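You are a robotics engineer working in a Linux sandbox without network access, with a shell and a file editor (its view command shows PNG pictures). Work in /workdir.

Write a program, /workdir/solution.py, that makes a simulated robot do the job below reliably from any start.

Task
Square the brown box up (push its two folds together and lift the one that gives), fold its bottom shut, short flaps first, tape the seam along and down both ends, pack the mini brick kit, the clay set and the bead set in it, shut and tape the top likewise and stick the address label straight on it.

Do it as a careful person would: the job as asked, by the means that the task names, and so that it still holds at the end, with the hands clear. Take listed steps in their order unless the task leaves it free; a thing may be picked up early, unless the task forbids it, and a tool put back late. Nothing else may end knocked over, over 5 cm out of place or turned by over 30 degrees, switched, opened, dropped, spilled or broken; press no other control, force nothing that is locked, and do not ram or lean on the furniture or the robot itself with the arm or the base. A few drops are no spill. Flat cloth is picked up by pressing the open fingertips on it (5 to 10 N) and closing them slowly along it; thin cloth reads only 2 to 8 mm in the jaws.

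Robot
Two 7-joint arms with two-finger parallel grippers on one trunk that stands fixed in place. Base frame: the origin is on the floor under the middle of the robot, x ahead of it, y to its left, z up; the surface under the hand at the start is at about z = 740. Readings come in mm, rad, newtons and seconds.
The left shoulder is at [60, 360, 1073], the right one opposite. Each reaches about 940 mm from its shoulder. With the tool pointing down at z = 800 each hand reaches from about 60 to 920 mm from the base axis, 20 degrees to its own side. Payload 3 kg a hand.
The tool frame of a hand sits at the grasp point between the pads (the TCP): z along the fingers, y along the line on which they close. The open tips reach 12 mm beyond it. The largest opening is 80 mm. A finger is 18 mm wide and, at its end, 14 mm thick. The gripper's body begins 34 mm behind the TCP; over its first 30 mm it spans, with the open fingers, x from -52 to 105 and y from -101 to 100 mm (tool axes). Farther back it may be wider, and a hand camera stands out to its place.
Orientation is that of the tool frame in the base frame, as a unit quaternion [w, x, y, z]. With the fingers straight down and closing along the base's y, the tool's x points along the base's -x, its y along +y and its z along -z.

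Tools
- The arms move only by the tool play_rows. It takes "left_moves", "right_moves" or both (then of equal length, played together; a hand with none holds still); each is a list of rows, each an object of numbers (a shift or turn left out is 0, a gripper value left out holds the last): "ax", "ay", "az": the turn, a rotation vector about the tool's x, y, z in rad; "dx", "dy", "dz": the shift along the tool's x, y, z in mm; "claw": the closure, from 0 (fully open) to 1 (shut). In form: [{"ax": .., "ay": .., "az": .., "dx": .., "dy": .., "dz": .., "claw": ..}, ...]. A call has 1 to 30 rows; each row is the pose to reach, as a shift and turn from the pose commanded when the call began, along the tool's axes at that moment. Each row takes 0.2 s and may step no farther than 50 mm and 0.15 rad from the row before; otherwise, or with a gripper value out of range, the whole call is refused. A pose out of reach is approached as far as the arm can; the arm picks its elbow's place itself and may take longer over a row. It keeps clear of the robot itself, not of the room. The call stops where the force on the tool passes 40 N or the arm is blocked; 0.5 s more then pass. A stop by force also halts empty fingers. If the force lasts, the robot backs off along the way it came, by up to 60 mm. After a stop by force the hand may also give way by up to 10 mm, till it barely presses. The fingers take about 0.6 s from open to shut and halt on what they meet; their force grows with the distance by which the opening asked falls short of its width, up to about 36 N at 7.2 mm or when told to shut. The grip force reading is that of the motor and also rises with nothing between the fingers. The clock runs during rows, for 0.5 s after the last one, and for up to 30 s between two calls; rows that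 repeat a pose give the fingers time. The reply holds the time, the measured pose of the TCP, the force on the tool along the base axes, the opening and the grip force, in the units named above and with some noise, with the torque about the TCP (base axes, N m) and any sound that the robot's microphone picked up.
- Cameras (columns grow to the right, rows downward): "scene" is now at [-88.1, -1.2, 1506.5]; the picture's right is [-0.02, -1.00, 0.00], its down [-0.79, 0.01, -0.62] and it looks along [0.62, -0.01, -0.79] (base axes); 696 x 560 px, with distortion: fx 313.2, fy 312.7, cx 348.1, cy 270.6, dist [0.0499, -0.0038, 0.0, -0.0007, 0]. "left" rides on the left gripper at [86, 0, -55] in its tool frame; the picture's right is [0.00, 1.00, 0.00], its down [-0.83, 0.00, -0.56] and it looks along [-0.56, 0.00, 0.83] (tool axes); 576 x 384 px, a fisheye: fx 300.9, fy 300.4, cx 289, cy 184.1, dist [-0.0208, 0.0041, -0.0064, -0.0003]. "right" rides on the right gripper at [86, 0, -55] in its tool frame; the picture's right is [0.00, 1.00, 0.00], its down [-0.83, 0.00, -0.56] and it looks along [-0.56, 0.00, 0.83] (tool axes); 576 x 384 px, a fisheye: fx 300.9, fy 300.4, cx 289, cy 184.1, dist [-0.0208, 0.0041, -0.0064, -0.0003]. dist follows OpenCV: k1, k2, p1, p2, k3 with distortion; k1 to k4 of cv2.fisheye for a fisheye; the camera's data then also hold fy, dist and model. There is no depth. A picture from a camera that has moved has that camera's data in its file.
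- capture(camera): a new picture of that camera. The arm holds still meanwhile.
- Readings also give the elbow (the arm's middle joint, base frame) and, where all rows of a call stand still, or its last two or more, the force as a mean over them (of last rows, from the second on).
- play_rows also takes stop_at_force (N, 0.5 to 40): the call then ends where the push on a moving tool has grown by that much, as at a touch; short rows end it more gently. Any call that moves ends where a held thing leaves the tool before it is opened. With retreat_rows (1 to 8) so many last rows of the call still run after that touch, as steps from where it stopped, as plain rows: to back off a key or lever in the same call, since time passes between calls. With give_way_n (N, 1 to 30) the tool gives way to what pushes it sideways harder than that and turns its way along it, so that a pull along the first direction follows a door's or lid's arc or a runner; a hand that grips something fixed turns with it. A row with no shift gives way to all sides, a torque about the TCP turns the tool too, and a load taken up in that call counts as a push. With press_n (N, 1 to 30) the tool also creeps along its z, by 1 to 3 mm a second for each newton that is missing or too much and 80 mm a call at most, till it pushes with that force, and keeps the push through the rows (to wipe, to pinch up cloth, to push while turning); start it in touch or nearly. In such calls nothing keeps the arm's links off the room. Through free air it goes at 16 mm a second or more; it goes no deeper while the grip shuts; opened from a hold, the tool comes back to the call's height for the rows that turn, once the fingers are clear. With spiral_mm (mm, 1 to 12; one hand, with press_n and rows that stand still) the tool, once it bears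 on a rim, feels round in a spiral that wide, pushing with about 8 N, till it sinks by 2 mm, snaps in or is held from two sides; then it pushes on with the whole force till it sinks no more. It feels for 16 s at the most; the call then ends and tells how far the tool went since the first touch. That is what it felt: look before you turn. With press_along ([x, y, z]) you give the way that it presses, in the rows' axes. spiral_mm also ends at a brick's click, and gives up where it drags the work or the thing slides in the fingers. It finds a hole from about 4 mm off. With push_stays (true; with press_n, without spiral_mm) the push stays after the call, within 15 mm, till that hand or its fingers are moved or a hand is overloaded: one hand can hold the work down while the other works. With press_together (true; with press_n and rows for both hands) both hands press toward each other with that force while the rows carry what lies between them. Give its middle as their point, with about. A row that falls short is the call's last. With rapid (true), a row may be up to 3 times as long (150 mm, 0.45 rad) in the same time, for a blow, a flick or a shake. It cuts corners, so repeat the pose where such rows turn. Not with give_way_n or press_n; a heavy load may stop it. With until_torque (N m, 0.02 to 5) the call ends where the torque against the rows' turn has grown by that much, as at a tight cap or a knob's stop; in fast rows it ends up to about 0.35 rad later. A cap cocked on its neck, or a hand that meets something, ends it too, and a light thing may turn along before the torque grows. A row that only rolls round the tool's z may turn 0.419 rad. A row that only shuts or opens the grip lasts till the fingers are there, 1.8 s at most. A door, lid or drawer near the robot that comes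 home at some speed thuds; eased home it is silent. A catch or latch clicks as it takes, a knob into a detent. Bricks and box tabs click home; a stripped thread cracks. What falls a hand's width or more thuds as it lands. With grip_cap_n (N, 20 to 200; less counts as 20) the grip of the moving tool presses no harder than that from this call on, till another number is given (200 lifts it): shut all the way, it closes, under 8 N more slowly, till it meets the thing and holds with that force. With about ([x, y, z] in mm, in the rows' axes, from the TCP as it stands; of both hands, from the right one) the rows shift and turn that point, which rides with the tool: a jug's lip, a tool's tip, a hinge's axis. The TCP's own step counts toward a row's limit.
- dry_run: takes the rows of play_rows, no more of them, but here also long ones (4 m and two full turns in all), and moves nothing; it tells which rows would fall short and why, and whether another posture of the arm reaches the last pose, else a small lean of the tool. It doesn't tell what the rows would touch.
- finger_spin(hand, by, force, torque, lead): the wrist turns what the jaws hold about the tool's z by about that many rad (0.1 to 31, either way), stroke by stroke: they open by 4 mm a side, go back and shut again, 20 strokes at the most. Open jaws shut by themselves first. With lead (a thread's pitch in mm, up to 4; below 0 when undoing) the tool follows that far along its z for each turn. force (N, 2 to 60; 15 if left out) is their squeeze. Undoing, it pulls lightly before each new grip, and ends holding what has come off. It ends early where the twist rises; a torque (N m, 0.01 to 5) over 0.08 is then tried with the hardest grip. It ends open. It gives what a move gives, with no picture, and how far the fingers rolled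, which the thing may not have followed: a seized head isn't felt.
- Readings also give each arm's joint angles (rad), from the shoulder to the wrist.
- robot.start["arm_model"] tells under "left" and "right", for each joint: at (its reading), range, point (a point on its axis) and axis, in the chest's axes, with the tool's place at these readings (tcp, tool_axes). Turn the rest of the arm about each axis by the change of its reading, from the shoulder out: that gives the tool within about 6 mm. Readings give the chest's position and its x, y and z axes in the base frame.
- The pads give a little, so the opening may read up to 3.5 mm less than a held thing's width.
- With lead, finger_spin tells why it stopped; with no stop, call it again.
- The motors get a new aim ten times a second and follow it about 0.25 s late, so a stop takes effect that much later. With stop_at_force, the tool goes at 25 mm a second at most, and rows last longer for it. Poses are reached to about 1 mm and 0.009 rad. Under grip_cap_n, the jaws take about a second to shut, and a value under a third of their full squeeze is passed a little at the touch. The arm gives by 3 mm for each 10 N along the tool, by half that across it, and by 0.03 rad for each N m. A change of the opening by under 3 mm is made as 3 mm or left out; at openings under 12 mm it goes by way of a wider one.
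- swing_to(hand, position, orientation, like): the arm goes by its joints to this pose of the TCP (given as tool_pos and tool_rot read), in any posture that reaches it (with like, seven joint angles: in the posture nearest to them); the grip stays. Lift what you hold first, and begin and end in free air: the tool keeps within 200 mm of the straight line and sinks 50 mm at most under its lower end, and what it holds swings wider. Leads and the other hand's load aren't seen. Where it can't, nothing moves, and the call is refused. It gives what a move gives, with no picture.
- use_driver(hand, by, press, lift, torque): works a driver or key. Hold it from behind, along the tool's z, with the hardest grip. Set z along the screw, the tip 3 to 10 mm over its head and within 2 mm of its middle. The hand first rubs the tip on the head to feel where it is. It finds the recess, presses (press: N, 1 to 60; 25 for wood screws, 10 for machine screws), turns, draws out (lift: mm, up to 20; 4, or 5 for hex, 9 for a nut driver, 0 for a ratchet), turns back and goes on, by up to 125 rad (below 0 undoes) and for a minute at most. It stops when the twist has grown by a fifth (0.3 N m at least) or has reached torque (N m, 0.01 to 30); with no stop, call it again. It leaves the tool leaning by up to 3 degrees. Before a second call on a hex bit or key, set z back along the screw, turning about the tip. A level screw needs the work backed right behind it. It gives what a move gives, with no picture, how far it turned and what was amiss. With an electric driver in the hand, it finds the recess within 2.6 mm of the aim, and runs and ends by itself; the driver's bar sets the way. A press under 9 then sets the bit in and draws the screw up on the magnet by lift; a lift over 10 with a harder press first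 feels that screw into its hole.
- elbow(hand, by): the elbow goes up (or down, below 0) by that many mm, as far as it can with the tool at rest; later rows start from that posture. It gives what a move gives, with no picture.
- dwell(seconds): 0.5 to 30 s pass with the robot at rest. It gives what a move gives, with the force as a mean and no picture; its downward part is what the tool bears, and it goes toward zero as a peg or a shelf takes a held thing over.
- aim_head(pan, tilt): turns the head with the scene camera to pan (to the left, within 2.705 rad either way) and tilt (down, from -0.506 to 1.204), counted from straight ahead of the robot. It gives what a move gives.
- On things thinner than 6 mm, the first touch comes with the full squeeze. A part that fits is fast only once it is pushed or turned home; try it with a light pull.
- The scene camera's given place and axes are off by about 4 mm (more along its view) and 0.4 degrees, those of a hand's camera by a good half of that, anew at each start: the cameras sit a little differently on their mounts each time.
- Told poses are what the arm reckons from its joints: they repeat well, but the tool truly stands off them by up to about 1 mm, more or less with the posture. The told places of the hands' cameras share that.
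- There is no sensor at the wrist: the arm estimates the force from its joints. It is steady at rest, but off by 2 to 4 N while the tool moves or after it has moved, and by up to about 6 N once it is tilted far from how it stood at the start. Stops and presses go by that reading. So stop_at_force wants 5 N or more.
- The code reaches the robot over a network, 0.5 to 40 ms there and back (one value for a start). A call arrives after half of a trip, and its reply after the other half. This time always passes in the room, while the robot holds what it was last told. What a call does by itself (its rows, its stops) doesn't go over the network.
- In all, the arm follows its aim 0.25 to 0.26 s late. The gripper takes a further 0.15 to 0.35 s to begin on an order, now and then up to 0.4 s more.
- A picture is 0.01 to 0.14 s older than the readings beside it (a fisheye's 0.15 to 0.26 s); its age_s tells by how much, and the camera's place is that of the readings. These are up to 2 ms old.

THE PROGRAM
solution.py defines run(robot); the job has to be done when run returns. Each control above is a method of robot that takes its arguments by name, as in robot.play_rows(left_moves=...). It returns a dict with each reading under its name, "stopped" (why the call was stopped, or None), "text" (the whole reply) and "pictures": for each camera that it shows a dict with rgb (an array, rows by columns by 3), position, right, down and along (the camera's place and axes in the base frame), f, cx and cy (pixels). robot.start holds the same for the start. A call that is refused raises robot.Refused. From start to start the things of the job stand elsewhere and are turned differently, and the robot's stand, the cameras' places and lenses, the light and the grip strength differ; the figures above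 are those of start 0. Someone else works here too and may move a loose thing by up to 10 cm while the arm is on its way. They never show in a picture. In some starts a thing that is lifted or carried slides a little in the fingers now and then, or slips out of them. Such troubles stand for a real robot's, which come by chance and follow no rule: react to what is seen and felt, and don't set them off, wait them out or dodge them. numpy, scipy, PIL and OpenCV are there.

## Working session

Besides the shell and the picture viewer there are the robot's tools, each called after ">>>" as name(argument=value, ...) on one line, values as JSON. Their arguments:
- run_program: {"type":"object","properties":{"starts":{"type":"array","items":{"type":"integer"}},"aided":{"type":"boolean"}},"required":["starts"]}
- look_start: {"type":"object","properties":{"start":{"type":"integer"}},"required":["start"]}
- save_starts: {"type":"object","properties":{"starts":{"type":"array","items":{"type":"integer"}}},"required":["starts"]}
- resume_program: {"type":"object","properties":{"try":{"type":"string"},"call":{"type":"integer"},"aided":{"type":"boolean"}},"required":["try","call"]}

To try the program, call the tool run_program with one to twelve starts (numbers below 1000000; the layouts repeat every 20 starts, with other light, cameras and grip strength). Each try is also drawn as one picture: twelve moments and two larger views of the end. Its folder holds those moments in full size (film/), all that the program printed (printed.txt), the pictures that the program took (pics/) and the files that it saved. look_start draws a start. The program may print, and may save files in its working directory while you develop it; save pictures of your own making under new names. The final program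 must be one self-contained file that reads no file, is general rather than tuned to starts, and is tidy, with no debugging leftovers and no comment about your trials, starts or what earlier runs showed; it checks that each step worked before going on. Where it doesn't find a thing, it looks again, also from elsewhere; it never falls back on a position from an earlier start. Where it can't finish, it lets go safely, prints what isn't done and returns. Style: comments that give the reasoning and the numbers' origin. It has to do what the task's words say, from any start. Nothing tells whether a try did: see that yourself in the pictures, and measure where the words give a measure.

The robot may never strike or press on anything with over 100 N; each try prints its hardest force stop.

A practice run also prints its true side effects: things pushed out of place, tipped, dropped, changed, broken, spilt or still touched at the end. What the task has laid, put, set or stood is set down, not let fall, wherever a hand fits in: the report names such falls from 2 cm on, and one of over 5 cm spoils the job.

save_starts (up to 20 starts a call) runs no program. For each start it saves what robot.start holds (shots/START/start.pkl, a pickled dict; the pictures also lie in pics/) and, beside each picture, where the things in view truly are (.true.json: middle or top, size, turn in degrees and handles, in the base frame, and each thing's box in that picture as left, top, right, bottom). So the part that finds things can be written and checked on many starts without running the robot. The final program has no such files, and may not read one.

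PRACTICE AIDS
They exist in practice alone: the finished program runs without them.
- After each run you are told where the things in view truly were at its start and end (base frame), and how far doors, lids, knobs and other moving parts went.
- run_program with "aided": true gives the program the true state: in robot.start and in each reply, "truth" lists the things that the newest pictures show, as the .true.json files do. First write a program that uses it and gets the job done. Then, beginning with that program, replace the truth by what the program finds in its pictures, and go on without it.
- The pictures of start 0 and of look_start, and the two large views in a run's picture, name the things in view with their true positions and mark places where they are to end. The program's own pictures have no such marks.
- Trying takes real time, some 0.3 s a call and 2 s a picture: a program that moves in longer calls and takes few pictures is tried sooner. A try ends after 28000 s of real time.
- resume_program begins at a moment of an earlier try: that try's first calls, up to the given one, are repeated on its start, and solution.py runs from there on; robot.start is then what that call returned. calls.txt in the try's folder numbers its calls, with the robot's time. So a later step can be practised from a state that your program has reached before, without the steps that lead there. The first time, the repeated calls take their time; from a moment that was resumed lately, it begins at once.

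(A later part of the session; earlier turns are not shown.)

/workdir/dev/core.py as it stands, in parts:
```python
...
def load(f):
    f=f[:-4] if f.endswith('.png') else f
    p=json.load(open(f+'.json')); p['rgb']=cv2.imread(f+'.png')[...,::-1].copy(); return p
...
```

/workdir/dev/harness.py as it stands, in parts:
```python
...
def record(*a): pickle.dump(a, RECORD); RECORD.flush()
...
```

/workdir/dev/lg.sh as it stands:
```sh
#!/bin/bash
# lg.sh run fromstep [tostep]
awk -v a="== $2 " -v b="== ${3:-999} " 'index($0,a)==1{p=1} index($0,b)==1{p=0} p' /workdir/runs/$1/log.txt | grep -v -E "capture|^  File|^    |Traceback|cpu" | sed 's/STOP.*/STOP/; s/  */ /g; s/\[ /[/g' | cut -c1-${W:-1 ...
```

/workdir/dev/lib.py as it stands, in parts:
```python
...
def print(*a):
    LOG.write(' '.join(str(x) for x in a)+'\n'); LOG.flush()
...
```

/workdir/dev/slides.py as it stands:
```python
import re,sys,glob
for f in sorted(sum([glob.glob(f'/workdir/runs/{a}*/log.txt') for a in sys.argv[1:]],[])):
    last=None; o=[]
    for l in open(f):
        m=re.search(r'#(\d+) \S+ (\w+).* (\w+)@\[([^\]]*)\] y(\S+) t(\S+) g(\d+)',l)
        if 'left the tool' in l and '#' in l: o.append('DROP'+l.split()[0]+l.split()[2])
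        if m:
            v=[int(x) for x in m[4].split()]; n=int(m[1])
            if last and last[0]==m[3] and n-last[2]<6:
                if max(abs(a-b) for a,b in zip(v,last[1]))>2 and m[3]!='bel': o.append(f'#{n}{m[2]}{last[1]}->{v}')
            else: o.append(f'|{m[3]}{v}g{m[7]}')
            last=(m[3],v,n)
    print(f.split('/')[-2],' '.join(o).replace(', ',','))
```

```bash
cd /workdir; python dev/slides.py 048 | cut -c1-330; for r in 20 58; do grep -B4 -A3 "left the tool" runs/048_start$r/log.txt | grep "#" | sed 's/box\[.*//; s/STOP.*//' | cut -c1-200; grep "tape gun" runs/048_start$r/log.txt | grep -v Trouble | tail -14 | cut -c1-160; done; python - <<'E'
from PIL import Image
import glob
ims=[]
for r in (20,58):
    a=sorted(glob.glob(f'/workdir/runs/048_start{r}/pics/*_scene.png')); ims.append(Image.open(a[-3]))
m=Image.new('RGB',(1392,560))
for i,im in enumerate(ims): m.paste(im,(i*696,0))
m.save('/workdir/m.png')
E
```

```text
048_start20 |gun[-42,17,14]g22 #164start_tape[-41,21,14]->[-42,17,14] #213swing[-45,14,13]->[-44,17,16] |kit[1,0,22]g22 |set[-1,-2,21]g22 |set[-1,0,9]g22 |gun[-43,17,14]g22 #493start_tape[-42,20,14]->[-44,17,13] DROP#538set_down
048_start21 |gun[-42,17,13]g36 |kit[-2,0,21]g22 |set[5,2,21]g21 |set[1,0,9]g17 |gun[-42,17,13]g36 |bel[5,25,44]g36
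048_start23 |gun[-44,16,14]g27 |kit[-4,0,21]g16 |set[3,0,21]g16 |set[2,0,10]g17 |gun[-43,17,14]g27 |bel[4,26,49]g26
048_start26 |kit[1,-1,21]g18 |gun[-38,17,12]g38 |set[1,0,11]g19 |kit[0,-1,21]g18 |set[1,1,21]g19 |set[-1,-1,11]g18 |gun[-38,17,11]g38 |bel[2,26,48]g39
048_start28 |kit[2,0,21]g18 |gun[-44,17,14]g37 |kit[1,0,21]g17 |set[-1,0,20]g18 |set[-4,0,9]g18 |gun[-45,17,14]g37 |bel[1,24,43]g37
048_start30 |gun[-41,18,12]g30 |kit[58,0,21]g17 #341pack_set[57,0,21]->[60,0,-7] |set[3,2,21]g17 |set[2,-1,9]g17
048_start34 |gun[-41,17,13]g27 |kit[-4,0,21]g16 |set[-1,0,21]g16 |set[-1,1,18]g18 DROP#470pack_set |set[0,-1,18]g18 DROP#553pack_set |set[-1,0,9]g16 |gun[-41,17,13]g27 #697start_tape[-40,20,13]->[-42,17,14] |bel[-3,25,46]g27
048_start58 |gun[-44,18,13]g21 DROP#161start_tape
  #536 653s cut_tape L[ 368 -120  859] F[ 1 -3 16] w79.8 R[ 319 -392 1098] F[ 2  2 -6] w23.2 gun@[-46  15  13] y66 t90 g22 | heard: snap 
  #537 655s cut_tape L[ 369 -120  920] F[ 1 -4  0] w79.8 R[ 320 -392 1098] F[ 2  1 -6] w23.2 gun@[-47  14  14] y66 t90 g22 
  #538 658s set_down R[ 441 -617 1085] F[ 0  3 -1] w0.0 gap203(13, 10) ql[-0.9 -0.7  2.   2.5  0.4 -0.2  0.6] qr[-2.4  1.1  2.   2.4 -0.9  1.2 -0.1] 
  #539 659s clear_hands L[ 369 -120  950] F[ 2 -3  1] w79.8 
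  #540 660s rise L[ 369 -120  999] F[ 2 -4  0] w79.8 
  find tape gun: [ 480.3 -591.9   11. ] (0.0s) err [1.3 4.1 1. ]
  find tape gun: [ 480.2 -593.4   10.9] (0.0s) err [1.2 2.6 0.9]
  find tape gun: [ 480.3 -590.7   11.5] (0.0s) err [-0.7  3.3  0.5]
  find tape gun: NO (0.1s)
  find tape gun: NO (0.1s)
  find tape gun: NO (0.1s)
   MOVED red tape gun [336.0, -356.0, 1066.0] -> [431.0, -729.0, 767.0] yaw 66.0->72.0 tilt 176 hand at 288
  find tape gun: NO (0.2s)
  find tape gun: NO (0.0s)
  find tape gun: NO (0.1s)
  find tape gun: NO (0.2s)
  find tape gun: NO (0.1s)
  find tape gun: NO (0.2s)
  find tape gun: NO (0.0s)
  #159 202s take_gun L[ 376 -218  943] F[-2  3 16] w80.0 T[-0.3 -0.4 -0.3] R[ 428 -642  769] F[0 1 1] w63.9 
  #160 203s grip L[ 376 -218  943] F[-1  3 16] w80.0 T[-0.3 -0.4 -0.3] R[ 427 -642  769] F[1 2 2] w22.1 gun@[-44  18  13] y25 t0 g21 
  #161 207s start_tape R[ 427 -643 1073] F[1 1 0] w0.0 gap125(12, 6) ql[-1.3 -0.5  2.5  2.2  0.3 -0.1  0.2] qr[-0.4 -0.3 -0.4  2.4  0.2  0.9 -1.3] 
  #162 208s clear_hands L[ 376 -218  974] F[1 3 0] w80.0 T[-0.5  0.  -0.2] 
  #163 209s rise L[ 376 -218  996] F[ 0  2 -3] w80.0 T[-0.5 -0.1  0.1] 
  find tape gun: [ 461.6 -606.3   25.7] (0.0s) err [-1.4  5.7  0.7]
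  find tape gun: [ 461.  -608.1   25.2] (0.0s) err [-2.   3.9  0.2]
  find tape gun: NO (0.2s)
  find tape gun: NO (0.2s)
  find tape gun: NO (0.1s)
  find tape gun: NO (0.1s)
  find tape gun: NO (0.1s)
  find tape gun: NO (0.2s)
  find tape gun: NO (0.2s)
  find tape gun: NO (0.1s)
  find tape gun: NO (0.1s)
  find tape gun: NO (0.2s)
```

View /workdir/m.png

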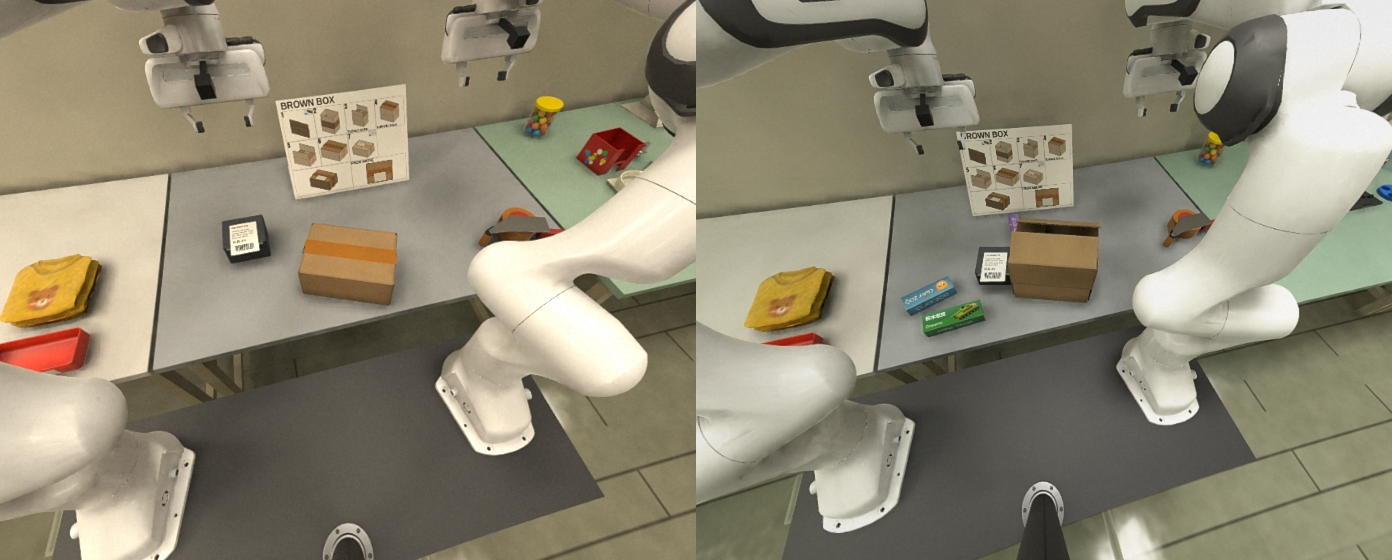

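```bash
cd /workdir; for r in 048_start20 046_start27 046_start38 048_start23 048_start21; do echo $r; grep "gun@" runs/$r/log.txt | grep -v " roll \| finish_tape\| hold_down\|make_way" | sed -E 's/ L\[[^R]*R\[/ R[/; s/ L\[.* gun@/ gun@/; s/box\[.*//; s/T\[[^]]*\]//; s/q[lr]\[[^]]*\]//g' | awk '{print}' | grep " t[0-9] \| t1[0-9] \| t2[0-9] \|swing" | cut -c1-120 | head -9; done; grep -B6 "left the tool" runs/048_start34/log.txt | grep "#" | sed 's/box\[.*//; s/STOP.*//; s/q[lr]\[[^]]*\]//g' | cut -c1-150
```

```text
048_start20
  #144 174s grip R[ 439 -618  770] F[0 2 3] w22.0 gun@[-42  17  14] y11 t0 g22 
  #145 178s start_tape R[ 440 -619 1225] F[ 0  2 -5] w22.0  gun@[-41  17  14] y11 t1 g22 
  #146 179s enter R[ 439 -619 1225] F[ 0  2 -5] w22.0 gun@[-41  17  14] y11 t1 g22 
  #213 252s swing swing_to R[ 439 -619 1130] F[-1  2 -4] w22.0 gun@[-44  17  16] y11 t1 g22  
  #215 255s set_down R[ 439 -619  792] F[ 0  1 -5] w22.0 gun@[-43  17  16] y11 t1 g23 
  #216 256s feel R[ 439 -619  787] F[ 0  3 -4] w22.0 gun@[-43  17  16] y11 t1 g22 
  #217 257s feel R[ 439 -618  783] F[ 1  2 -4] w22.0 gun@[-44  17  16] y11 t1 g22 
  #218 258s feel R[ 439 -618  778] F[ 1  2 -5] w22.0 gun@[-44  17  16] y11 t1 g22 
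  #219 258s feel R[ 440 -618  776] F[ 0  4 -4] w22.0  gun@[-44  16  16] y11 t1 g22 
046_start27
  #142 172s grip R[ 439 -618  770] F[-2 -2  1] w22 gun@[-41  17  14] y10 t0 g22 
  #143 176s start_tape R[ 440 -617 1225] F[-1 -2 -3] w22 gun@[-41  18  15] y11 t2 g22 
  #144 177s enter R[ 439 -618 1226] F[-1 -1 -4] w22 gun@[-41  18  15] y11 t1 g22 
  #212 251s swing swing_to R[ 440 -618 1130] F[-1 -1 -3] w22 gun@[-44  18  16] y10 t1 g22  
046_start38
  #182 213s grip R[ 432 -644  769] F[0 0 1] w22  gun@[-40  17  12] y25 t0 g24 
  #183 218s start_tape R[ 432 -644 1226] F[-1  2 -5] w22 gun@[-40  17  13] y25 t1 g24 
  #184 218s enter R[ 432 -644 1226] F[-2  2 -4] w22 gun@[-41  18  12] y25 t0 g24 
  #251 293s set_down R[ 434 -644  784] F[-2  0 -4] w22 gun@[-44  17  14] y25 t1 g24 
  #252 294s feel R[ 434 -644  774] F[ 0 -1 -5] w22 gun@[-44  18  14] y25 t1 g24 
  #253 295s feel R[ 434 -645  772] F[ 0  1 -5] w22 gun@[-43  18  14] y25 t1 g24 
  #254 295s feel R[ 434 -644  770] F[ 0  1 -5] w22 gun@[-43  18  14] y25 t0 g24 
  #255 296s feel R[ 434 -644  769] F[ 2  0 -2] w22  gun@[-43  18  14] y25 t0 g24 
  #256 297s feel R[ 434 -645  769] F[ 0  0 -2] w22 gun@[-43  17  14] y25 t0 g24 
048_start23
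  #169 207s grip R[ 507 -454  769] F[1 0 1] w22.0 gun@[-44  16  14] y-9 t0 g27 
  #170 212s start_tape R[ 506 -454 1225] F[ 0  0 -4] w22.0 gun@[-43  17  14] y-8 t2 g27 
  #171 212s enter R[ 507 -454 1225] F[ 0  1 -4] w22.0 gun@[-43  17  15] y-8 t1 g27 
  #234 284s set_down R[ 508 -453  792] F[ 2  2 -2] w22.0  gun@[-45  17  15] y-8 t2 g27 
  #235 285s feel R[ 509 -454  786] F[ 0  0 -2] w22.0  gun@[-45  17  16] y-8 t1 g26 
  #236 286s feel R[ 508 -454  783] F[ 0  0 -2] w22.0  gun@[-45  17  16] y-8 t1 g27 
  #237 286s feel R[ 509 -453  778] F[-1  0 -3] w22.0 gun@[-45  17  16] y-8 t1 g27 
  #238 287s feel R[ 509 -453  776] F[ 0 -1 -4] w22.0 gun@[-45  17  16] y-8 t1 g27 
  #239 288s feel R[ 509 -454  773] F[ 0 -1 -3] w22.0 gun@[-45  17  16] y-8 t1 g28 
048_start21
  #140 175s grip R[ 438 -569  769] F[-2  1 -2] w21.8 gun@[-42  17  13] y11 t0 g36 
  #141 179s start_tape R[ 438 -569 1225] F[-2  0 -5] w21.8 gun@[-42  17  14] y11 t1 g36 
  #142 180s enter R[ 438 -569 1226] F[-2  1 -6] w21.8 gun@[-42  17  14] y11 t1 g36 
  #208 251s swing swing_to R[ 439 -569 1131] F[-2  2 -5] w21.8 gun@[-43  17  14] y10 t0 g36  
  #210 254s set_down R[ 439 -568  793] F[-3  1 -5] w21.8 gun@[-42  17  15] y10 t0 g36 
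  #211 254s feel R[ 439 -569  787] F[-3  1 -4] w21.8 gun@[-42  17  14] y10 t0 g36 
  #212 255s feel R[ 439 -569  784] F[-4  1 -4] w21.8 gun@[-43  17  15] y11 t0 g36 
  #213 256s feel R[ 439 -569  780] F[-3  1 -4] w21.8 gun@[-43  17  15] y11 t0 g36 
  #214 256s feel R[ 438 -569  777] F[-4  2 -5] w21.8 gun@[-42  17  14] y10 t0 g36 
  #466 555s take L[730 138 775] F[-1  1  0] w54.0 
  #467 capture left
  #468 556s grip L[730 138 775] F[-1  0 -1] w39.6 set@[-1  1 18] y-4 t0 g18 
  #469 557s take L[730 139 805] F[ 0  0 -3] w39.6 set@[-1  1 18] y-4 t0 g17 
  #470 560s pack_set L[ 683   95 1010] F[0 0 0] w18.9 gap362(14, 14)   
  #549 629s take L[736 149 775] F[ 0  1 -1] w54.0 
  #550 capture left
  #551 630s grip L[736 149 775] F[0 2 0] w39.8 set@[ 0 -1 18] y3 t0 g18 
  #552 632s take L[736 149 805] F[ 0  0 -2] w39.8 set@[ 1 -1 18] y3 t0 g18 
  #553 635s pack_set L[ 584    8 1011] F[-2  2  0] w12.0 gap259(15, 14)   
```

```bash
cd /workdir; W=170 dev/lg.sh 048_start30 17 18 | sed 's/box\[.*//; s/q[lr]\[[^]]*\]//g; s/T\[[^]]*\]//' | grep -v "refit\|dry\|capture" | head -36; grep -h "\(set\|kit\)@.* g[2-5][3-9]" runs/*/log.txt | head -3 | cut -c1-150
```

```text
== 17 pack_set (call 321, 404s)
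 #322 407s rise L[321 -104 1129] F[-1 0 2] w39.9 R[539 -191 1129] F[0 0 0] w39.9 
 #323 411s enter L[485 92 1130] F[-2 -1 1] w79.9 R[485 -388 1130] F[0 1 1] w79.9 
 #328 413s enter R[500 -440 1130] F[-1 2 0] w79.9 
 #329 418s swing swing_to L[385 196 1130] F[-1 -1 1] w79.9  
 #330 419s enter L[385 196 1130] F[-1 -1 1] w79.9 R[500 -440 1130] F[-1 0 0] w79.9 
 #332 421s take L[384 197 856] F[-1 1 1] w79.9 
 find brick kit: [387.5 192.6 92.3] (0.0s) err [1.5 -1.4 0.3]
 MOVED mini brick kit [386.0, 194.0, 760.0] -> [385.0, 251.0, 760.0] yaw -88.0->-88.0 tilt 0 hand at 53
 #335 422s take L[387 193 813] F[0 0 1] w70.0 
 #336 424s take L[388 193 781] F[0 0 2] w70.0 
 find brick kit: NO (0.0s)
 #338 426s grip L[388 193 780] F[0 0 2] w54.8 kit@[58 0 21] y-88 t0 g17 
 #339 427s take L[387 193 811] F[0 -1 0] w54.8 kit@[58 0 20] y-88 t0 g17 
 #340 431s pack_set L[405 -140 1010] F[0 0 0] w54.8 kit@[57 0 21] y-113 t7 g18 
 #341 433s pack_set L[405 -139 878] F[0 0 2] w54.8 kit@[60 0 -7] y-117 t29 g20 
 #342 434s pack_set L[405 -139 825] F[0 0 1] w54.8 kit@[59 -1 -6] y-117 t29 g20 
 #343 435s feel L[405 -140 820] F[0 0 1] w54.8 kit@[59 -1 -6] y-117 t29 g20 
 #344 436s feel L[405 -140 816] F[0 0 2] w54.8 kit@[59 -1 -6] y-117 t29 g21 
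 #345 437s feel L[405 -140 813] F[0 0 2] w54.8 kit@[59 -1 -6] y-117 t29 g20 
 #346 437s feel L[405 -140 810] F[-1 0 1] w54.8 kit@[59 -1 -6] y-117 t29 g20 
 #347 438s feel L[405 -139 806] F[0 -1 1] w54.8 kit@[60 0 -6] y-117 t29 g20 
 #348 439s feel L[405 -139 805] F[0 -1 1] w54.8 kit@[59 -1 -6] y-117 t29 g20 
 #349 440s feel L[404 -139 803] F[0 -1 3] w54.8 kit@[59 0 -6] y-117 t29 g20 
 #350 440s feel L[405 -139 802] F[1 0 5] w54.8 kit@[60 0 -6] y-116 t29 g20 
 #351 441s feel L[405 -139 802] F[-1 1 8] w54.8 kit@[60 0 -6] y-117 t29 g20 
 #352 443s grip L[405 -139 802] F[0 0 2] w63.7 
 #353 444s pack_set L[405 -139 914] F[0 0 0] w63.7 
  #384 477s grip R[393 273 791] F[ 6 -1 18] w0 kit@[ 14 -30  32] y-78 t1 g34 
  #385 478s take R[390 271 811] F[ 0  0 -2] w0 kit@[ 12 -31  51] y-78 t0 g33 
```

```bash
cd /workdir; grep -n "STOP\|MOVED\|^== " runs/048_start34/log.txt | sed 's/box\[.*//; s/q[lr]\[[^]]*\]//g; s/T\[[^]]*\]//; s/(the readings.*//' | grep -B1 "STOP\|MOVED" | cut -c1-210; W=190 dev/lg.sh 048_start34 2 3 | sed 's/q[lr]\[[^]]*\]//g; s/T\[[^]]*\]//g' | grep -v "dry\|capture" | head -14 | cut -c1-170
```

```text
36:== 2 open_up (call 20, 17s)
50:  #34 33s open_up L[510  64 754] F[-2  5  2] w48.1 R[ 687 -303  892] F[ 1 -1  2] w48.0 gap206(2, 7)   STOP stopped in row 14 (left hand): the force on the tool passed its limit at 43 N 
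63:   MOVED brown box [567.0, -47.0, 801.0] -> [546.0, -26.0, 742.0] yaw -64.0->-65.0 tilt 0 hand at 297
--
430:== 16 splay (call 347, 417s)
440:  #356 427s splay L[ 362 -125  914] F[-1  0  3] w40.0 R[ 494 -177  913] F[0 0 0] w40.0 gap90(16, 16)   STOP stopped in row 8 (left hand): the force on the tool passed its limit at 40 N 
--
490:== 17 pack_set (call 386, 462s)
524:   MOVED mini brick kit [393.0, -139.0, 782.0] -> [391.0, -139.0, 767.0] yaw -112.0->-112.0 tilt 0 hand at 21
529:== 18 pack_set (call 419, 502s)
562:   MOVED clay set [452.0, -157.0, 783.0] -> [453.0, -157.0, 767.0] yaw -112.0->-112.0 tilt 0 hand at 22
567:== 19 pack_set (call 451, 538s)
589:   MOVED bead set [729.0, 140.0, 787.0] -> [736.0, 146.0, 757.0] yaw -4.0->3.0 tilt 0 hand at 232
590:  #470 560s pack_set L[ 683   95 1010] F[0 0 0] w18.9 gap362(14, 14)   STOP stopped in row 8 (left hand): the held thing left the tool; the commanded pose is now the measured one | heard: thud 
628:== 19 pack_set (call 496, 580s)
643:  #509 592s take L[734 142 821] F[ 0 -5 -4] w78.5  gap464(20, 14)   STOP stopped in row 1 (left hand): the force on the tool passed its limit at 40 N 
658:  #522 606s take L[734 147 821] F[  3 -11  -3] w75.1 gap463(12, 14)   STOP stopped in row 1 (left hand): the force on the tool passed its limit at 40 N 
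673:  #535 616s take L[732 147 820] F[ 0 -5 -2] w76.0 gap466(12, 14)   STOP stopped in row 1 (left hand): the force on the tool passed its limit at 40 N 
694:   MOVED bead set [735.0, 150.0, 787.0] -> [614.0, 61.0, 757.0] yaw 3.0->-5.0 tilt 0 hand at 305
695:  #553 635s pack_set L[ 584    8 1011] F[-2  2  0] w12.0 gap259(15, 14)   STOP stopped in row 13 (left hand): the held thing left the tool; the commanded pose is now the measured one | heard: thud 
== 2 open_up (call 20, 17s)
 #21 20s open_up L[484 110 760] F[0 0 1] w48.0 R[682 -293 762] F[1 0 3] w48.0 box[549 -15 742] y-64 w2 b0,-0,0,0 t0,-0,0,0 
 #22 20s feel L[483 111 756] F[1 1 -1] w48.0 
 #23 21s feel L[483 110 755] F[1 0 1] w48.0 
 #24 22s feel L[483 110 754] F[0 0 2] w48.0 
 #25 22s feel L[483 110 754] F[-1 0 7] w48.1 
 #26 23s open_up L[485 109 754] F[0 -1 0] w48.0 R[682 -291 757] F[0 1 4] w48.0 
 #27 24s feel L[487 102 754] F[0 0 -1] w48.0 R[678 -285 757] F[1 -1 2] w48.0 
 #28 25s feel L[488 101 754] F[-1 -1 0] w48.0 R[678 -284 757] F[1 -1 2] w48.0 box[549 -14 742] y-64 w2 b0,-0,0,0 t0,-0,0,0 
 #29 25s feel L[488 101 755] F[-2 2 0] w48.0  R[677 -284 757] F[3 -3 3] w48.0 box[549 -15 742] y-64 w2 b0,-0,0,0 t0,-0,0,0 
 #30 26s feel L[489 101 755] F[-4 6 0] w48.0  R[677 -284 757] F[4 -6 2] w48.0 box[549 -14 742] y-64 w2 b0,-0,0,0 t0,-0,0,0 
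 #31 27s open_up L[489 100 754] F[-4 7 0] w48.0  R[677 -284 772] F[4 -7 0] w48.0 box[550 -15 746] y-64 w2 b0,-0,0,0 t0,-0,0,0 
 #32 28s open_up L[490 99 755] F[-9 15 3] w48.0  R[677 -285 772] F[8 -14 1] w48.0 box[550 -16 746] y-64 w2 b0,-0,0,0 t0,-0,0,0 
 #33 30s open_up L[493 92 757] F[-6 10 -3] w48.0 R[679 -288 816] F[4 -9 2] w48.0 box[553 -22 760] y-64 w2 b0,-0,0,0 t0,-0,0,0 
```

```bash
cd /workdir; sed -n '50,51p;432,442p;636,645p' runs/048_start34/log.txt | sed 's/T\[[^]]*\]//g; s/(the readings.*//' | grep -v "dry\|capture" | cut -c1-260; python - <<'E'
import pickle,sys
exec(open('/workdir/dev/n1.py').read().split("D=[]")[0])
f=open('/workdir/runs/048_start34/record.pkl','rb')
while 1:
    try: r=pickle.load(f)
    except EOFError: break
    if r[0]=='rows' and r[3] and 'force' in str(r[3]):
        print(r[3][:40],[ (h,np.array(r[2][h][0]),np.array(r[2][h][1])) for h in ('left',)])
E
```

```text
  #34 33s open_up L[510  64 754] F[-2  5  2] w48.1 R[ 687 -303  892] F[ 1 -1  2] w48.0 gap206(2, 7) ql[-1.5 -1.   2.2  2.2  1.7  0.8 -1.6] qr[ 0.1  0.5 -0.   1.9  0.   0.8 -1.9] STOP stopped in row 14 (left hand): the force on the tool passed its limit at 43 N
Traceback (most recent call last):
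Traceback (most recent call last):
  File "solution.py", line 2231, in f
  #503 589s swing swing_to L[ 673  169 1130] F[-1  0 -2] w80.0 ql[-0.6  0.6  1.2  1.5 -0.6  1.5 -2.4] 
stopped in row 14 (left hand): the force [('left', array([-1.47, -0.98,  2.13,  2.25,  1.52,  0.79, -1.54]), array([-1.51, -0.98,  2.17,  2.19,  1.67,  0.77, -1.64]))]
stopped in row 8 (left hand): the force  [('left', array([ 0.36, -0.17,  0.76,  2.4 , -0.12,  0.67,  0.84]), array([ 0.38,  0.29,  0.64,  2.25, -0.71,  0.53,  1.2 ]))]
stopped in row 1 (left hand): the force  [('left', array([-0.3 ,  1.03,  0.87,  1.44, -0.92,  1.15, -2.29]), array([-0.28,  1.06,  0.85,  1.42, -0.93,  1.12, -2.31]))]
stopped in row 1 (left hand): the force  [('left', array([-0.11,  0.86,  0.56,  1.48, -0.62,  1.02,  0.72]), array([-0.09,  0.92,  0.55,  1.45, -0.65,  1.  ,  0.73]))]
stopped in row 1 (left hand): the force  [('left', array([-0.12,  0.86,  0.57,  1.49, -0.62,  1.02,  0.71]), array([-0.09,  0.91,  0.54,  1.47, -0.64,  0.98,  0.72]))]
```

```bash
cd /workdir; grep -h "MOVED" runs/04[4-8]*/log.txt | grep -v "hand at 2[0-9]$" | cut -c1-150 | awk '{print}' | head -20; for f in runs/04[678]*/log.txt; do grep -A3 " take " $f | grep -B2 " grip " | grep find | sed 's/(.*s)//' | cut -c1-70; done | sort | awk '{c[$2 $3 ($4=="NO"?" NO":" ok")]++} END{for(k in c) print k,c[k]}'; sed -n 1,30p dev/v5.py; cat dev/rec.py | head -30
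```

```text
   MOVED brown box [377.0, -358.0, 742.0] -> [315.0, -422.0, 742.0] yaw -70.0->-74.0 tilt 0 hand at 413
   MOVED red tape gun [336.0, -356.0, 1066.0] -> [431.0, -729.0, 767.0] yaw 66.0->72.0 tilt 176 hand at 288
   MOVED brown box [514.0, -265.0, 742.0] -> [360.0, -147.0, 876.0] yaw -62.0->-112.0 tilt 90 hand at 419
   MOVED mini brick kit [386.0, 194.0, 760.0] -> [385.0, 251.0, 760.0] yaw -88.0->-88.0 tilt 0 hand at 53
   MOVED bead set [433.0, -128.0, 825.0] -> [423.0, -145.0, 810.0] yaw -26.0->-13.0 tilt 25 hand at 99
   MOVED brown box [567.0, -47.0, 801.0] -> [546.0, -26.0, 742.0] yaw -64.0->-65.0 tilt 0 hand at 297
   MOVED bead set [729.0, 140.0, 787.0] -> [736.0, 146.0, 757.0] yaw -4.0->3.0 tilt 0 hand at 232
   MOVED bead set [735.0, 150.0, 787.0] -> [614.0, 61.0, 757.0] yaw 3.0->-5.0 tilt 0 hand at 305
   MOVED brown box [395.0, -357.0, 742.0] -> [315.0, -141.0, 876.0] yaw -69.0->-114.0 tilt 90 hand at 402
brickkit: ok 6
beadset: ok 12
brickkit: NO 5
clayset: ok 9
exec(open('/workdir/dev/v2.py').read().split("for run in")[0])
# v5.py name run:firstview ...   overlays the true outline (yellow) and the mask used (cyan)
ims=[]; name=sys.argv[1]
for a in sys.argv[2:]:
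    run,n=a.split(':'); r=Rec(run); rec=[x for x in r.R if x[0]=='find' and x[1]==name and x[3][0]==int(n)][0]; k=TN.get(name,name)
    t=mk(name); t.place=rec[2]; vs=[r.view(i) for i in rec[3]]; ok=t.find(vs); true=true_place(k,rec[4][k]) if k in rec[4] else t.place; print(ok,t.place,true)
    for v,m in zip(vs,t.masks(vs,true)): ims.append(show(v,[placed(t.shape,true)],m)[20:520,90:750])
cv2.imwrite('/workdir/m.png',tile(ims,3))
exec(open('/workdir/dev/core.py').read())
H=open('/workdir/dev/harness.py').read(); exec(H[H.index('def freeze'):])
def records(run):
    f=open(f'/workdir/runs/{run}/record.pkl','rb'); out=[]
    while True:
        try: out.append(pickle.load(f))
        except EOFError: break
    return out
class Rec:
    def __init__(s,run):
        s.run=run; s.R=records(run); s.meta={a[1]:a for a in s.R if a[0]=='view'}; s.cache={}
        files=sorted(glob.glob(f'/workdir/runs/{run}/pics/*.png'),key=lambda f:int(os.path.basename(f).split('_')[0]))
        s.files={}; ks=[k for k in s.meta]
        for k in ks:
            for f in files:
                if f not in s.files.values() and np.allclose(json.load(open(f[:-4]+'.json'))['position'],s.meta[k][2]['position'],atol=.06): s.files[k]=f; break
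    def view(s,n):
        if n not in s.cache:
            _,_,pic,balls,*cast=s.meta[n]; pic=dict(pic,rgb=cv2.imread(s.files[n])[...,::-1].copy()); s.cache[n]=View(pic,balls,*cast); s.cache[n].cam=s.files[n].split('_')[-1][:-4]
        return s.cache[n]
def true_box(T):
    if 'brown box back wall' not in T: return None
    a,b=np.array(T['brown box']['centre']),np.array(T['brown box back wall']['centre']); c=(a+b)/2
    return vec(c[0],c[1],wrap(T['brown box']['yaw']-90,180)+90)
```

```bash
cd /workdir; wc -l src/*; cat src/1_* src/2_*
```

```text
   123 src/1_geometry.py
   128 src/2_arms.py
   176 src/3_vision.py
   255 src/4_things.py
   338 src/5_paths.py
   250 src/6_rig.py
   142 src/7_plan.py
   696 src/8_job.py
  2108 total
"""Square, close, tape, pack and label a cardboard box with two arms.

Lengths are mm, angles degrees (joints rad), forces N, all in the base frame.  A pose is a pair
(position, rotation matrix).  A place is (x, y, yaw) on the table.
"""
import contextlib
import itertools
import math
import re

import cv2
import numpy as np
from scipy.spatial.distance import cdist
from scipy.spatial.transform import Rotation

X, Y, Z = np.eye(3)
HANDS = ("left", "right")
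TABLE = 740.0


class Trouble(Exception):
    """A step did not work and cannot be mended."""


# ---------------------------------------------------------------------------------- geometry
def vec(*parts):
    return np.array(parts, float)


def norm(v):
    return float(np.linalg.norm(v))


def unit(v):
    return np.asarray(v, float) / norm(v)


def cosd(angle):
    return math.cos(math.radians(angle))


def sind(angle):
    return math.sin(math.radians(angle))


def wrap(angle, period=360):
    return (angle + period / 2) % period - period / 2


def apart(place, other):
    """How far two places differ, a degree counting as 2 mm."""
    return math.hypot(*(place - other)[:2], 2 * wrap(place[2] - other[2]))


def heading(yaw):
    return vec(cosd(yaw), sind(yaw), 0)


def yaw_of(v):
    return math.degrees(math.atan2(v[1], v[0]))


def turn(axis, angle):
    return Rotation.from_rotvec(unit(axis) * math.radians(angle)).as_matrix()


def rotvec(R):
    return Rotation.from_matrix(R).as_rotvec()


def lean(toward, angle=0.0):
    """Fingers down, tipped by `angle` toward a level direction; the camera is on the other side."""
    z = toward * sind(angle) - Z * cosd(angle)
    x = -toward * cosd(angle) - Z * sind(angle)
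    return np.column_stack([x, np.cross(z, x), z])


def put(point, R, spot):
    """The pose with orientation R in which `spot` (tool axes) is at `point`."""
    return point - R @ spot, R


def blend(a, b, share):
    return (a[0] + (b[0] - a[0]) * share,
            a[1] @ Rotation.from_rotvec(rotvec(a[1].T @ b[1]) * share).as_matrix())


def subdivide(paths, shift, swing):
    """Cuts the hands' paths into the same number of steps of at most `shift` mm and `swing` rad."""
    out = {hand: [path[0]] for hand, path in paths.items()}
    for ends in zip(*(zip(path, path[1:]) for path in paths.values())):
        n = max(1, math.ceil(max(max(norm(b[0] - a[0]) / shift, norm(rotvec(a[1].T @ b[1])) / swing)
                                 for a, b in ends) - 1e-6))
        for hand, (a, b) in zip(paths, ends):
            out[hand] += [blend(a, b, (k + 1) / n) for k in range(n)]
    return out


def raised(pose, height):
    return vec(pose[0][0], pose[0][1], max(pose[0][2], height)), pose[1]


def shifted(pose, shift):
    return pose[0] + shift, pose[1]


def brick(xs, ys, zs):
    """The corners of an axis-parallel block."""
    return np.array(list(itertools.product(xs, ys, zs)), float)


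def drum(x, y, radius, zs):
    """Corners that stand for an upright cylinder."""
    return np.array([(x + radius * cosd(a), y + radius * sind(a), z)
                     for a in range(0, 360, 15) for z in zs])


def placed(parts, place):
    """Parts given about a point on the table, moved to `place`."""
    R = turn(Z, place[2])
    return [part @ R.T + (place[0], place[1], TABLE) for part in parts]


# ---------------------------------------------------------------------------------- the arms
# Balls (x, y, z, radius; tool axes) that wrap the gripper's body, camera and wrist.
HAND_BALLS = np.array([(0, 70, -70, 38), (0, -70, -70, 38), (0, 0, -70, 46), (90, 0, -65, 22),
                       (0, 0, -125, 55), (0, 0, -175, 58), (0, 0, -235, 55)], float)
MAST = vec(-200, 0)


class Arm:
    """One arm's kinematics, for many postures at once.

    The robot follows rows with the least joint motion, so where a path takes the joints depends on
    the posture it starts from.  Playing the path here first shows which postures stay off the limits.
    """

    def __init__(self, start, hand):
        model = start["arm_model"][hand]
        chest, origin = np.array(start["chest axes"]).T, np.array(start["chest position"])
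        self.zero = np.array(model["at"])
        self.low, self.high = np.array(model["range"]).T
        self.points = np.array(model["point"]) @ chest.T + origin
        self.axes = np.array([unit(a) for a in model["axis"]]) @ chest.T
        self.tcp = chest @ model["tcp"] + origin
        self.tool = Rotation.from_matrix(chest @ np.array(model["tool_axes"]).T).as_matrix()
        self.cross = np.array([np.cross(np.eye(3), a) for a in self.axes])

    def forward(self, q):
        """TCP, tool axes, joint points and joint axes of the postures q."""
        angle = (q - self.zero)[..., None, None]
        turns = np.eye(3) + np.sin(angle) * self.cross + (1 - np.cos(angle)) * (self.cross @ self.cross)
        R = turns[:, 0]
        points, axes = [np.broadcast_to(self.points[0], (len(q), 3))], [R @ self.axes[0]]
        for j in range(1, 7):
            points.append(points[-1] + R @ (self.points[j] - self.points[j - 1]))
            axes.append(R @ self.axes[j])
            R = R @ turns[:, j]
        tcp = points[-1] + R @ (self.tcp - self.points[6])
        return tcp, R @ self.tool, np.stack(points, 1), np.stack(axes, 1)

    def approach(self, q, pose, damping=1e-4):
        """One least-motion step toward a pose; also the miss (m or rad) before that step."""
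        tcp, R, points, axes = self.forward(q)
        twist = pose[1] @ R.transpose(0, 2, 1)
        sine = (twist - twist.transpose(0, 2, 1))[:, (2, 0, 1), (1, 2, 0)] / 2
        size = np.linalg.norm(sine, axis=1) + 1e-12
        angle = np.arctan2(size, (np.trace(twist, axis1=1, axis2=2) - 1) / 2)
        miss = np.hstack([(pose[0] - tcp) / 1000, sine * (angle / size)[:, None]])
        jacobian_t = np.concatenate([np.cross(axes, tcp[:, None] - points) / 1000, axes], 2)
        gram = jacobian_t.transpose(0, 2, 1) @ jacobian_t + damping * np.eye(6)
        step = (jacobian_t @ np.linalg.solve(gram, miss[..., None]))[..., 0]
        step *= np.minimum(1, 0.5 / (np.abs(step).max(1, keepdims=True) + 1e-9))
        return np.clip(q + step, self.low, self.high), np.abs(miss).max(1)

    def postures(self, pose, tries=140):
        """A spread of the postures that reach a pose."""
        q = self.low + (self.high - self.low) * np.random.default_rng(0).uniform(0.1, 0.9, (tries, 7))
        for k in range(28):
            q, miss = self.approach(q, pose, 1e-2 if k < 18 else 1e-5)
        found = np.zeros((0, 7))
        for posture in q[miss < 1e-3]:
            if (np.abs(found - posture).max(1) > 0.12).all():
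                found = np.vstack([found, posture])
        return found

    def follow(self, q, poses):
        """Plays a path of short steps from the postures q.  Gives each one's ease and its postures along the way.

        Ease is the least distance (rad) to a joint limit; it is cut where joints race (near a
        singularity), where the elbow hangs low over the table and where the path is not reached.
        """
        ease, trail = np.full(len(q), 0.5), []
        for pose in poses:
            before = q
            for _ in range(2):
                q = self.approach(q, pose)[0]
            tcp, _, points, _ = self.forward(q)
            room = np.minimum(q - self.low, self.high - q)
            room[:, 3] = np.minimum(room[:, 3], q[:, 3] - 0.47)  # there the arm is straight
            room[:, 5] = np.minimum(room[:, 5], abs(q[:, 5]) - 0.1)  # past a straight wrist, postures are unforeseeable
            ease = np.minimum.reduce([ease, room.min(1), 0.75 - 1.5 * np.abs(q - before).max(1),
                                      0.6 - np.linalg.norm(tcp - pose[0], axis=1) / 3, (points[:, 3, 2] - 1000) / 200])
            trail.append(q)
        return ease, np.array(trail)

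    def balls(self, q):
        """Centres (one row of them for each posture) and radii of balls that wrap the arm."""
        tcp, R, points, axes = self.forward(q)
        shoulder, elbow, wrist = points[:, 1], points[:, 3], points[:, 5]
        back = axes[:, 4] * np.sign(((elbow - wrist) * axes[:, 4]).sum(1, keepdims=True))
        links = [shoulder - Z * 110, shoulder - Z * 220, wrist + back * 300, wrist + back * 210]
        links += [shoulder + (points[:, 2] - shoulder) * share for share in (0.35, 0.7)]
        for side in (1, -1):  # the joints' housings stand out along their axes
            links += [shoulder + side * 60 * axes[:, 1], elbow + side * 58 * axes[:, 3],
                      wrist + side * 35 * axes[:, 5], wrist + back * 105 + side * 35 * axes[:, 5]]
        hand = tcp[:, None] + np.einsum("nij,kj->nki", R, HAND_BALLS[:, :3])
        return np.concatenate([np.stack(links, 1), hand], 1), np.r_[[63] * len(links), HAND_BALLS[:, 3]]

    def elbow_room(self, trail):
        """Like ease, but from the head's mast and the arm's own shoulder; near those the robot swings the elbow off."""
        centres, radii = self.balls(trail.reshape(-1, 7))
        shoulder, outer = [0, 1, 6, 10], [2, 3, 8, 9, *range(12, 21)]
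        mast = (np.linalg.norm(centres[..., :2] - MAST, axis=2) - radii).min(1)
        own = (np.linalg.norm(centres[:, outer, None] - centres[:, None, shoulder], axis=3)
               - radii[outer, None] - radii[shoulder]).min((1, 2))
        return np.minimum(mast - 30, own - 10).reshape(len(trail), -1).min(0) / 170


def gaps(left, right):
    """The least distance between the arms for each pair of postures; centres are by (step, posture, ball)."""
    least = np.inf
    for a, b in zip(left[0], right[0]):
        spans = cdist(a.reshape(-1, 3), b.reshape(-1, 3)).reshape(*a.shape[:2], *b.shape[:2])
        least = np.minimum(least, (spans - left[1][:, None, None] - right[1]).min((1, 3)))
    return least


def hand_points(opening):
    """Points (tool axes) that cover the fingers, the gripper's body, its camera and the wrist."""
    inner = opening / 2
    ring = np.array([(cosd(a), sind(a), 0) for a in range(0, 360, 30)])
    return np.vstack([
        brick((-9, 9), (-inner - 14, -inner, inner, inner + 14), (12, -5)),
        brick((-10, 10), (-inner - 25, inner + 25), (-25,)),
        brick((-25, 25), np.linspace(-101, 101, 7), (-37, -70, -105)),
        brick((-52,), (-16, 16), (-45, -85)),
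        brick((50, 75, 105), (-12, 12), (-50, -80)),
        ring * 70 - Z * 130, ring * 62 - Z * 200, ring * 62 - Z * 270])
```

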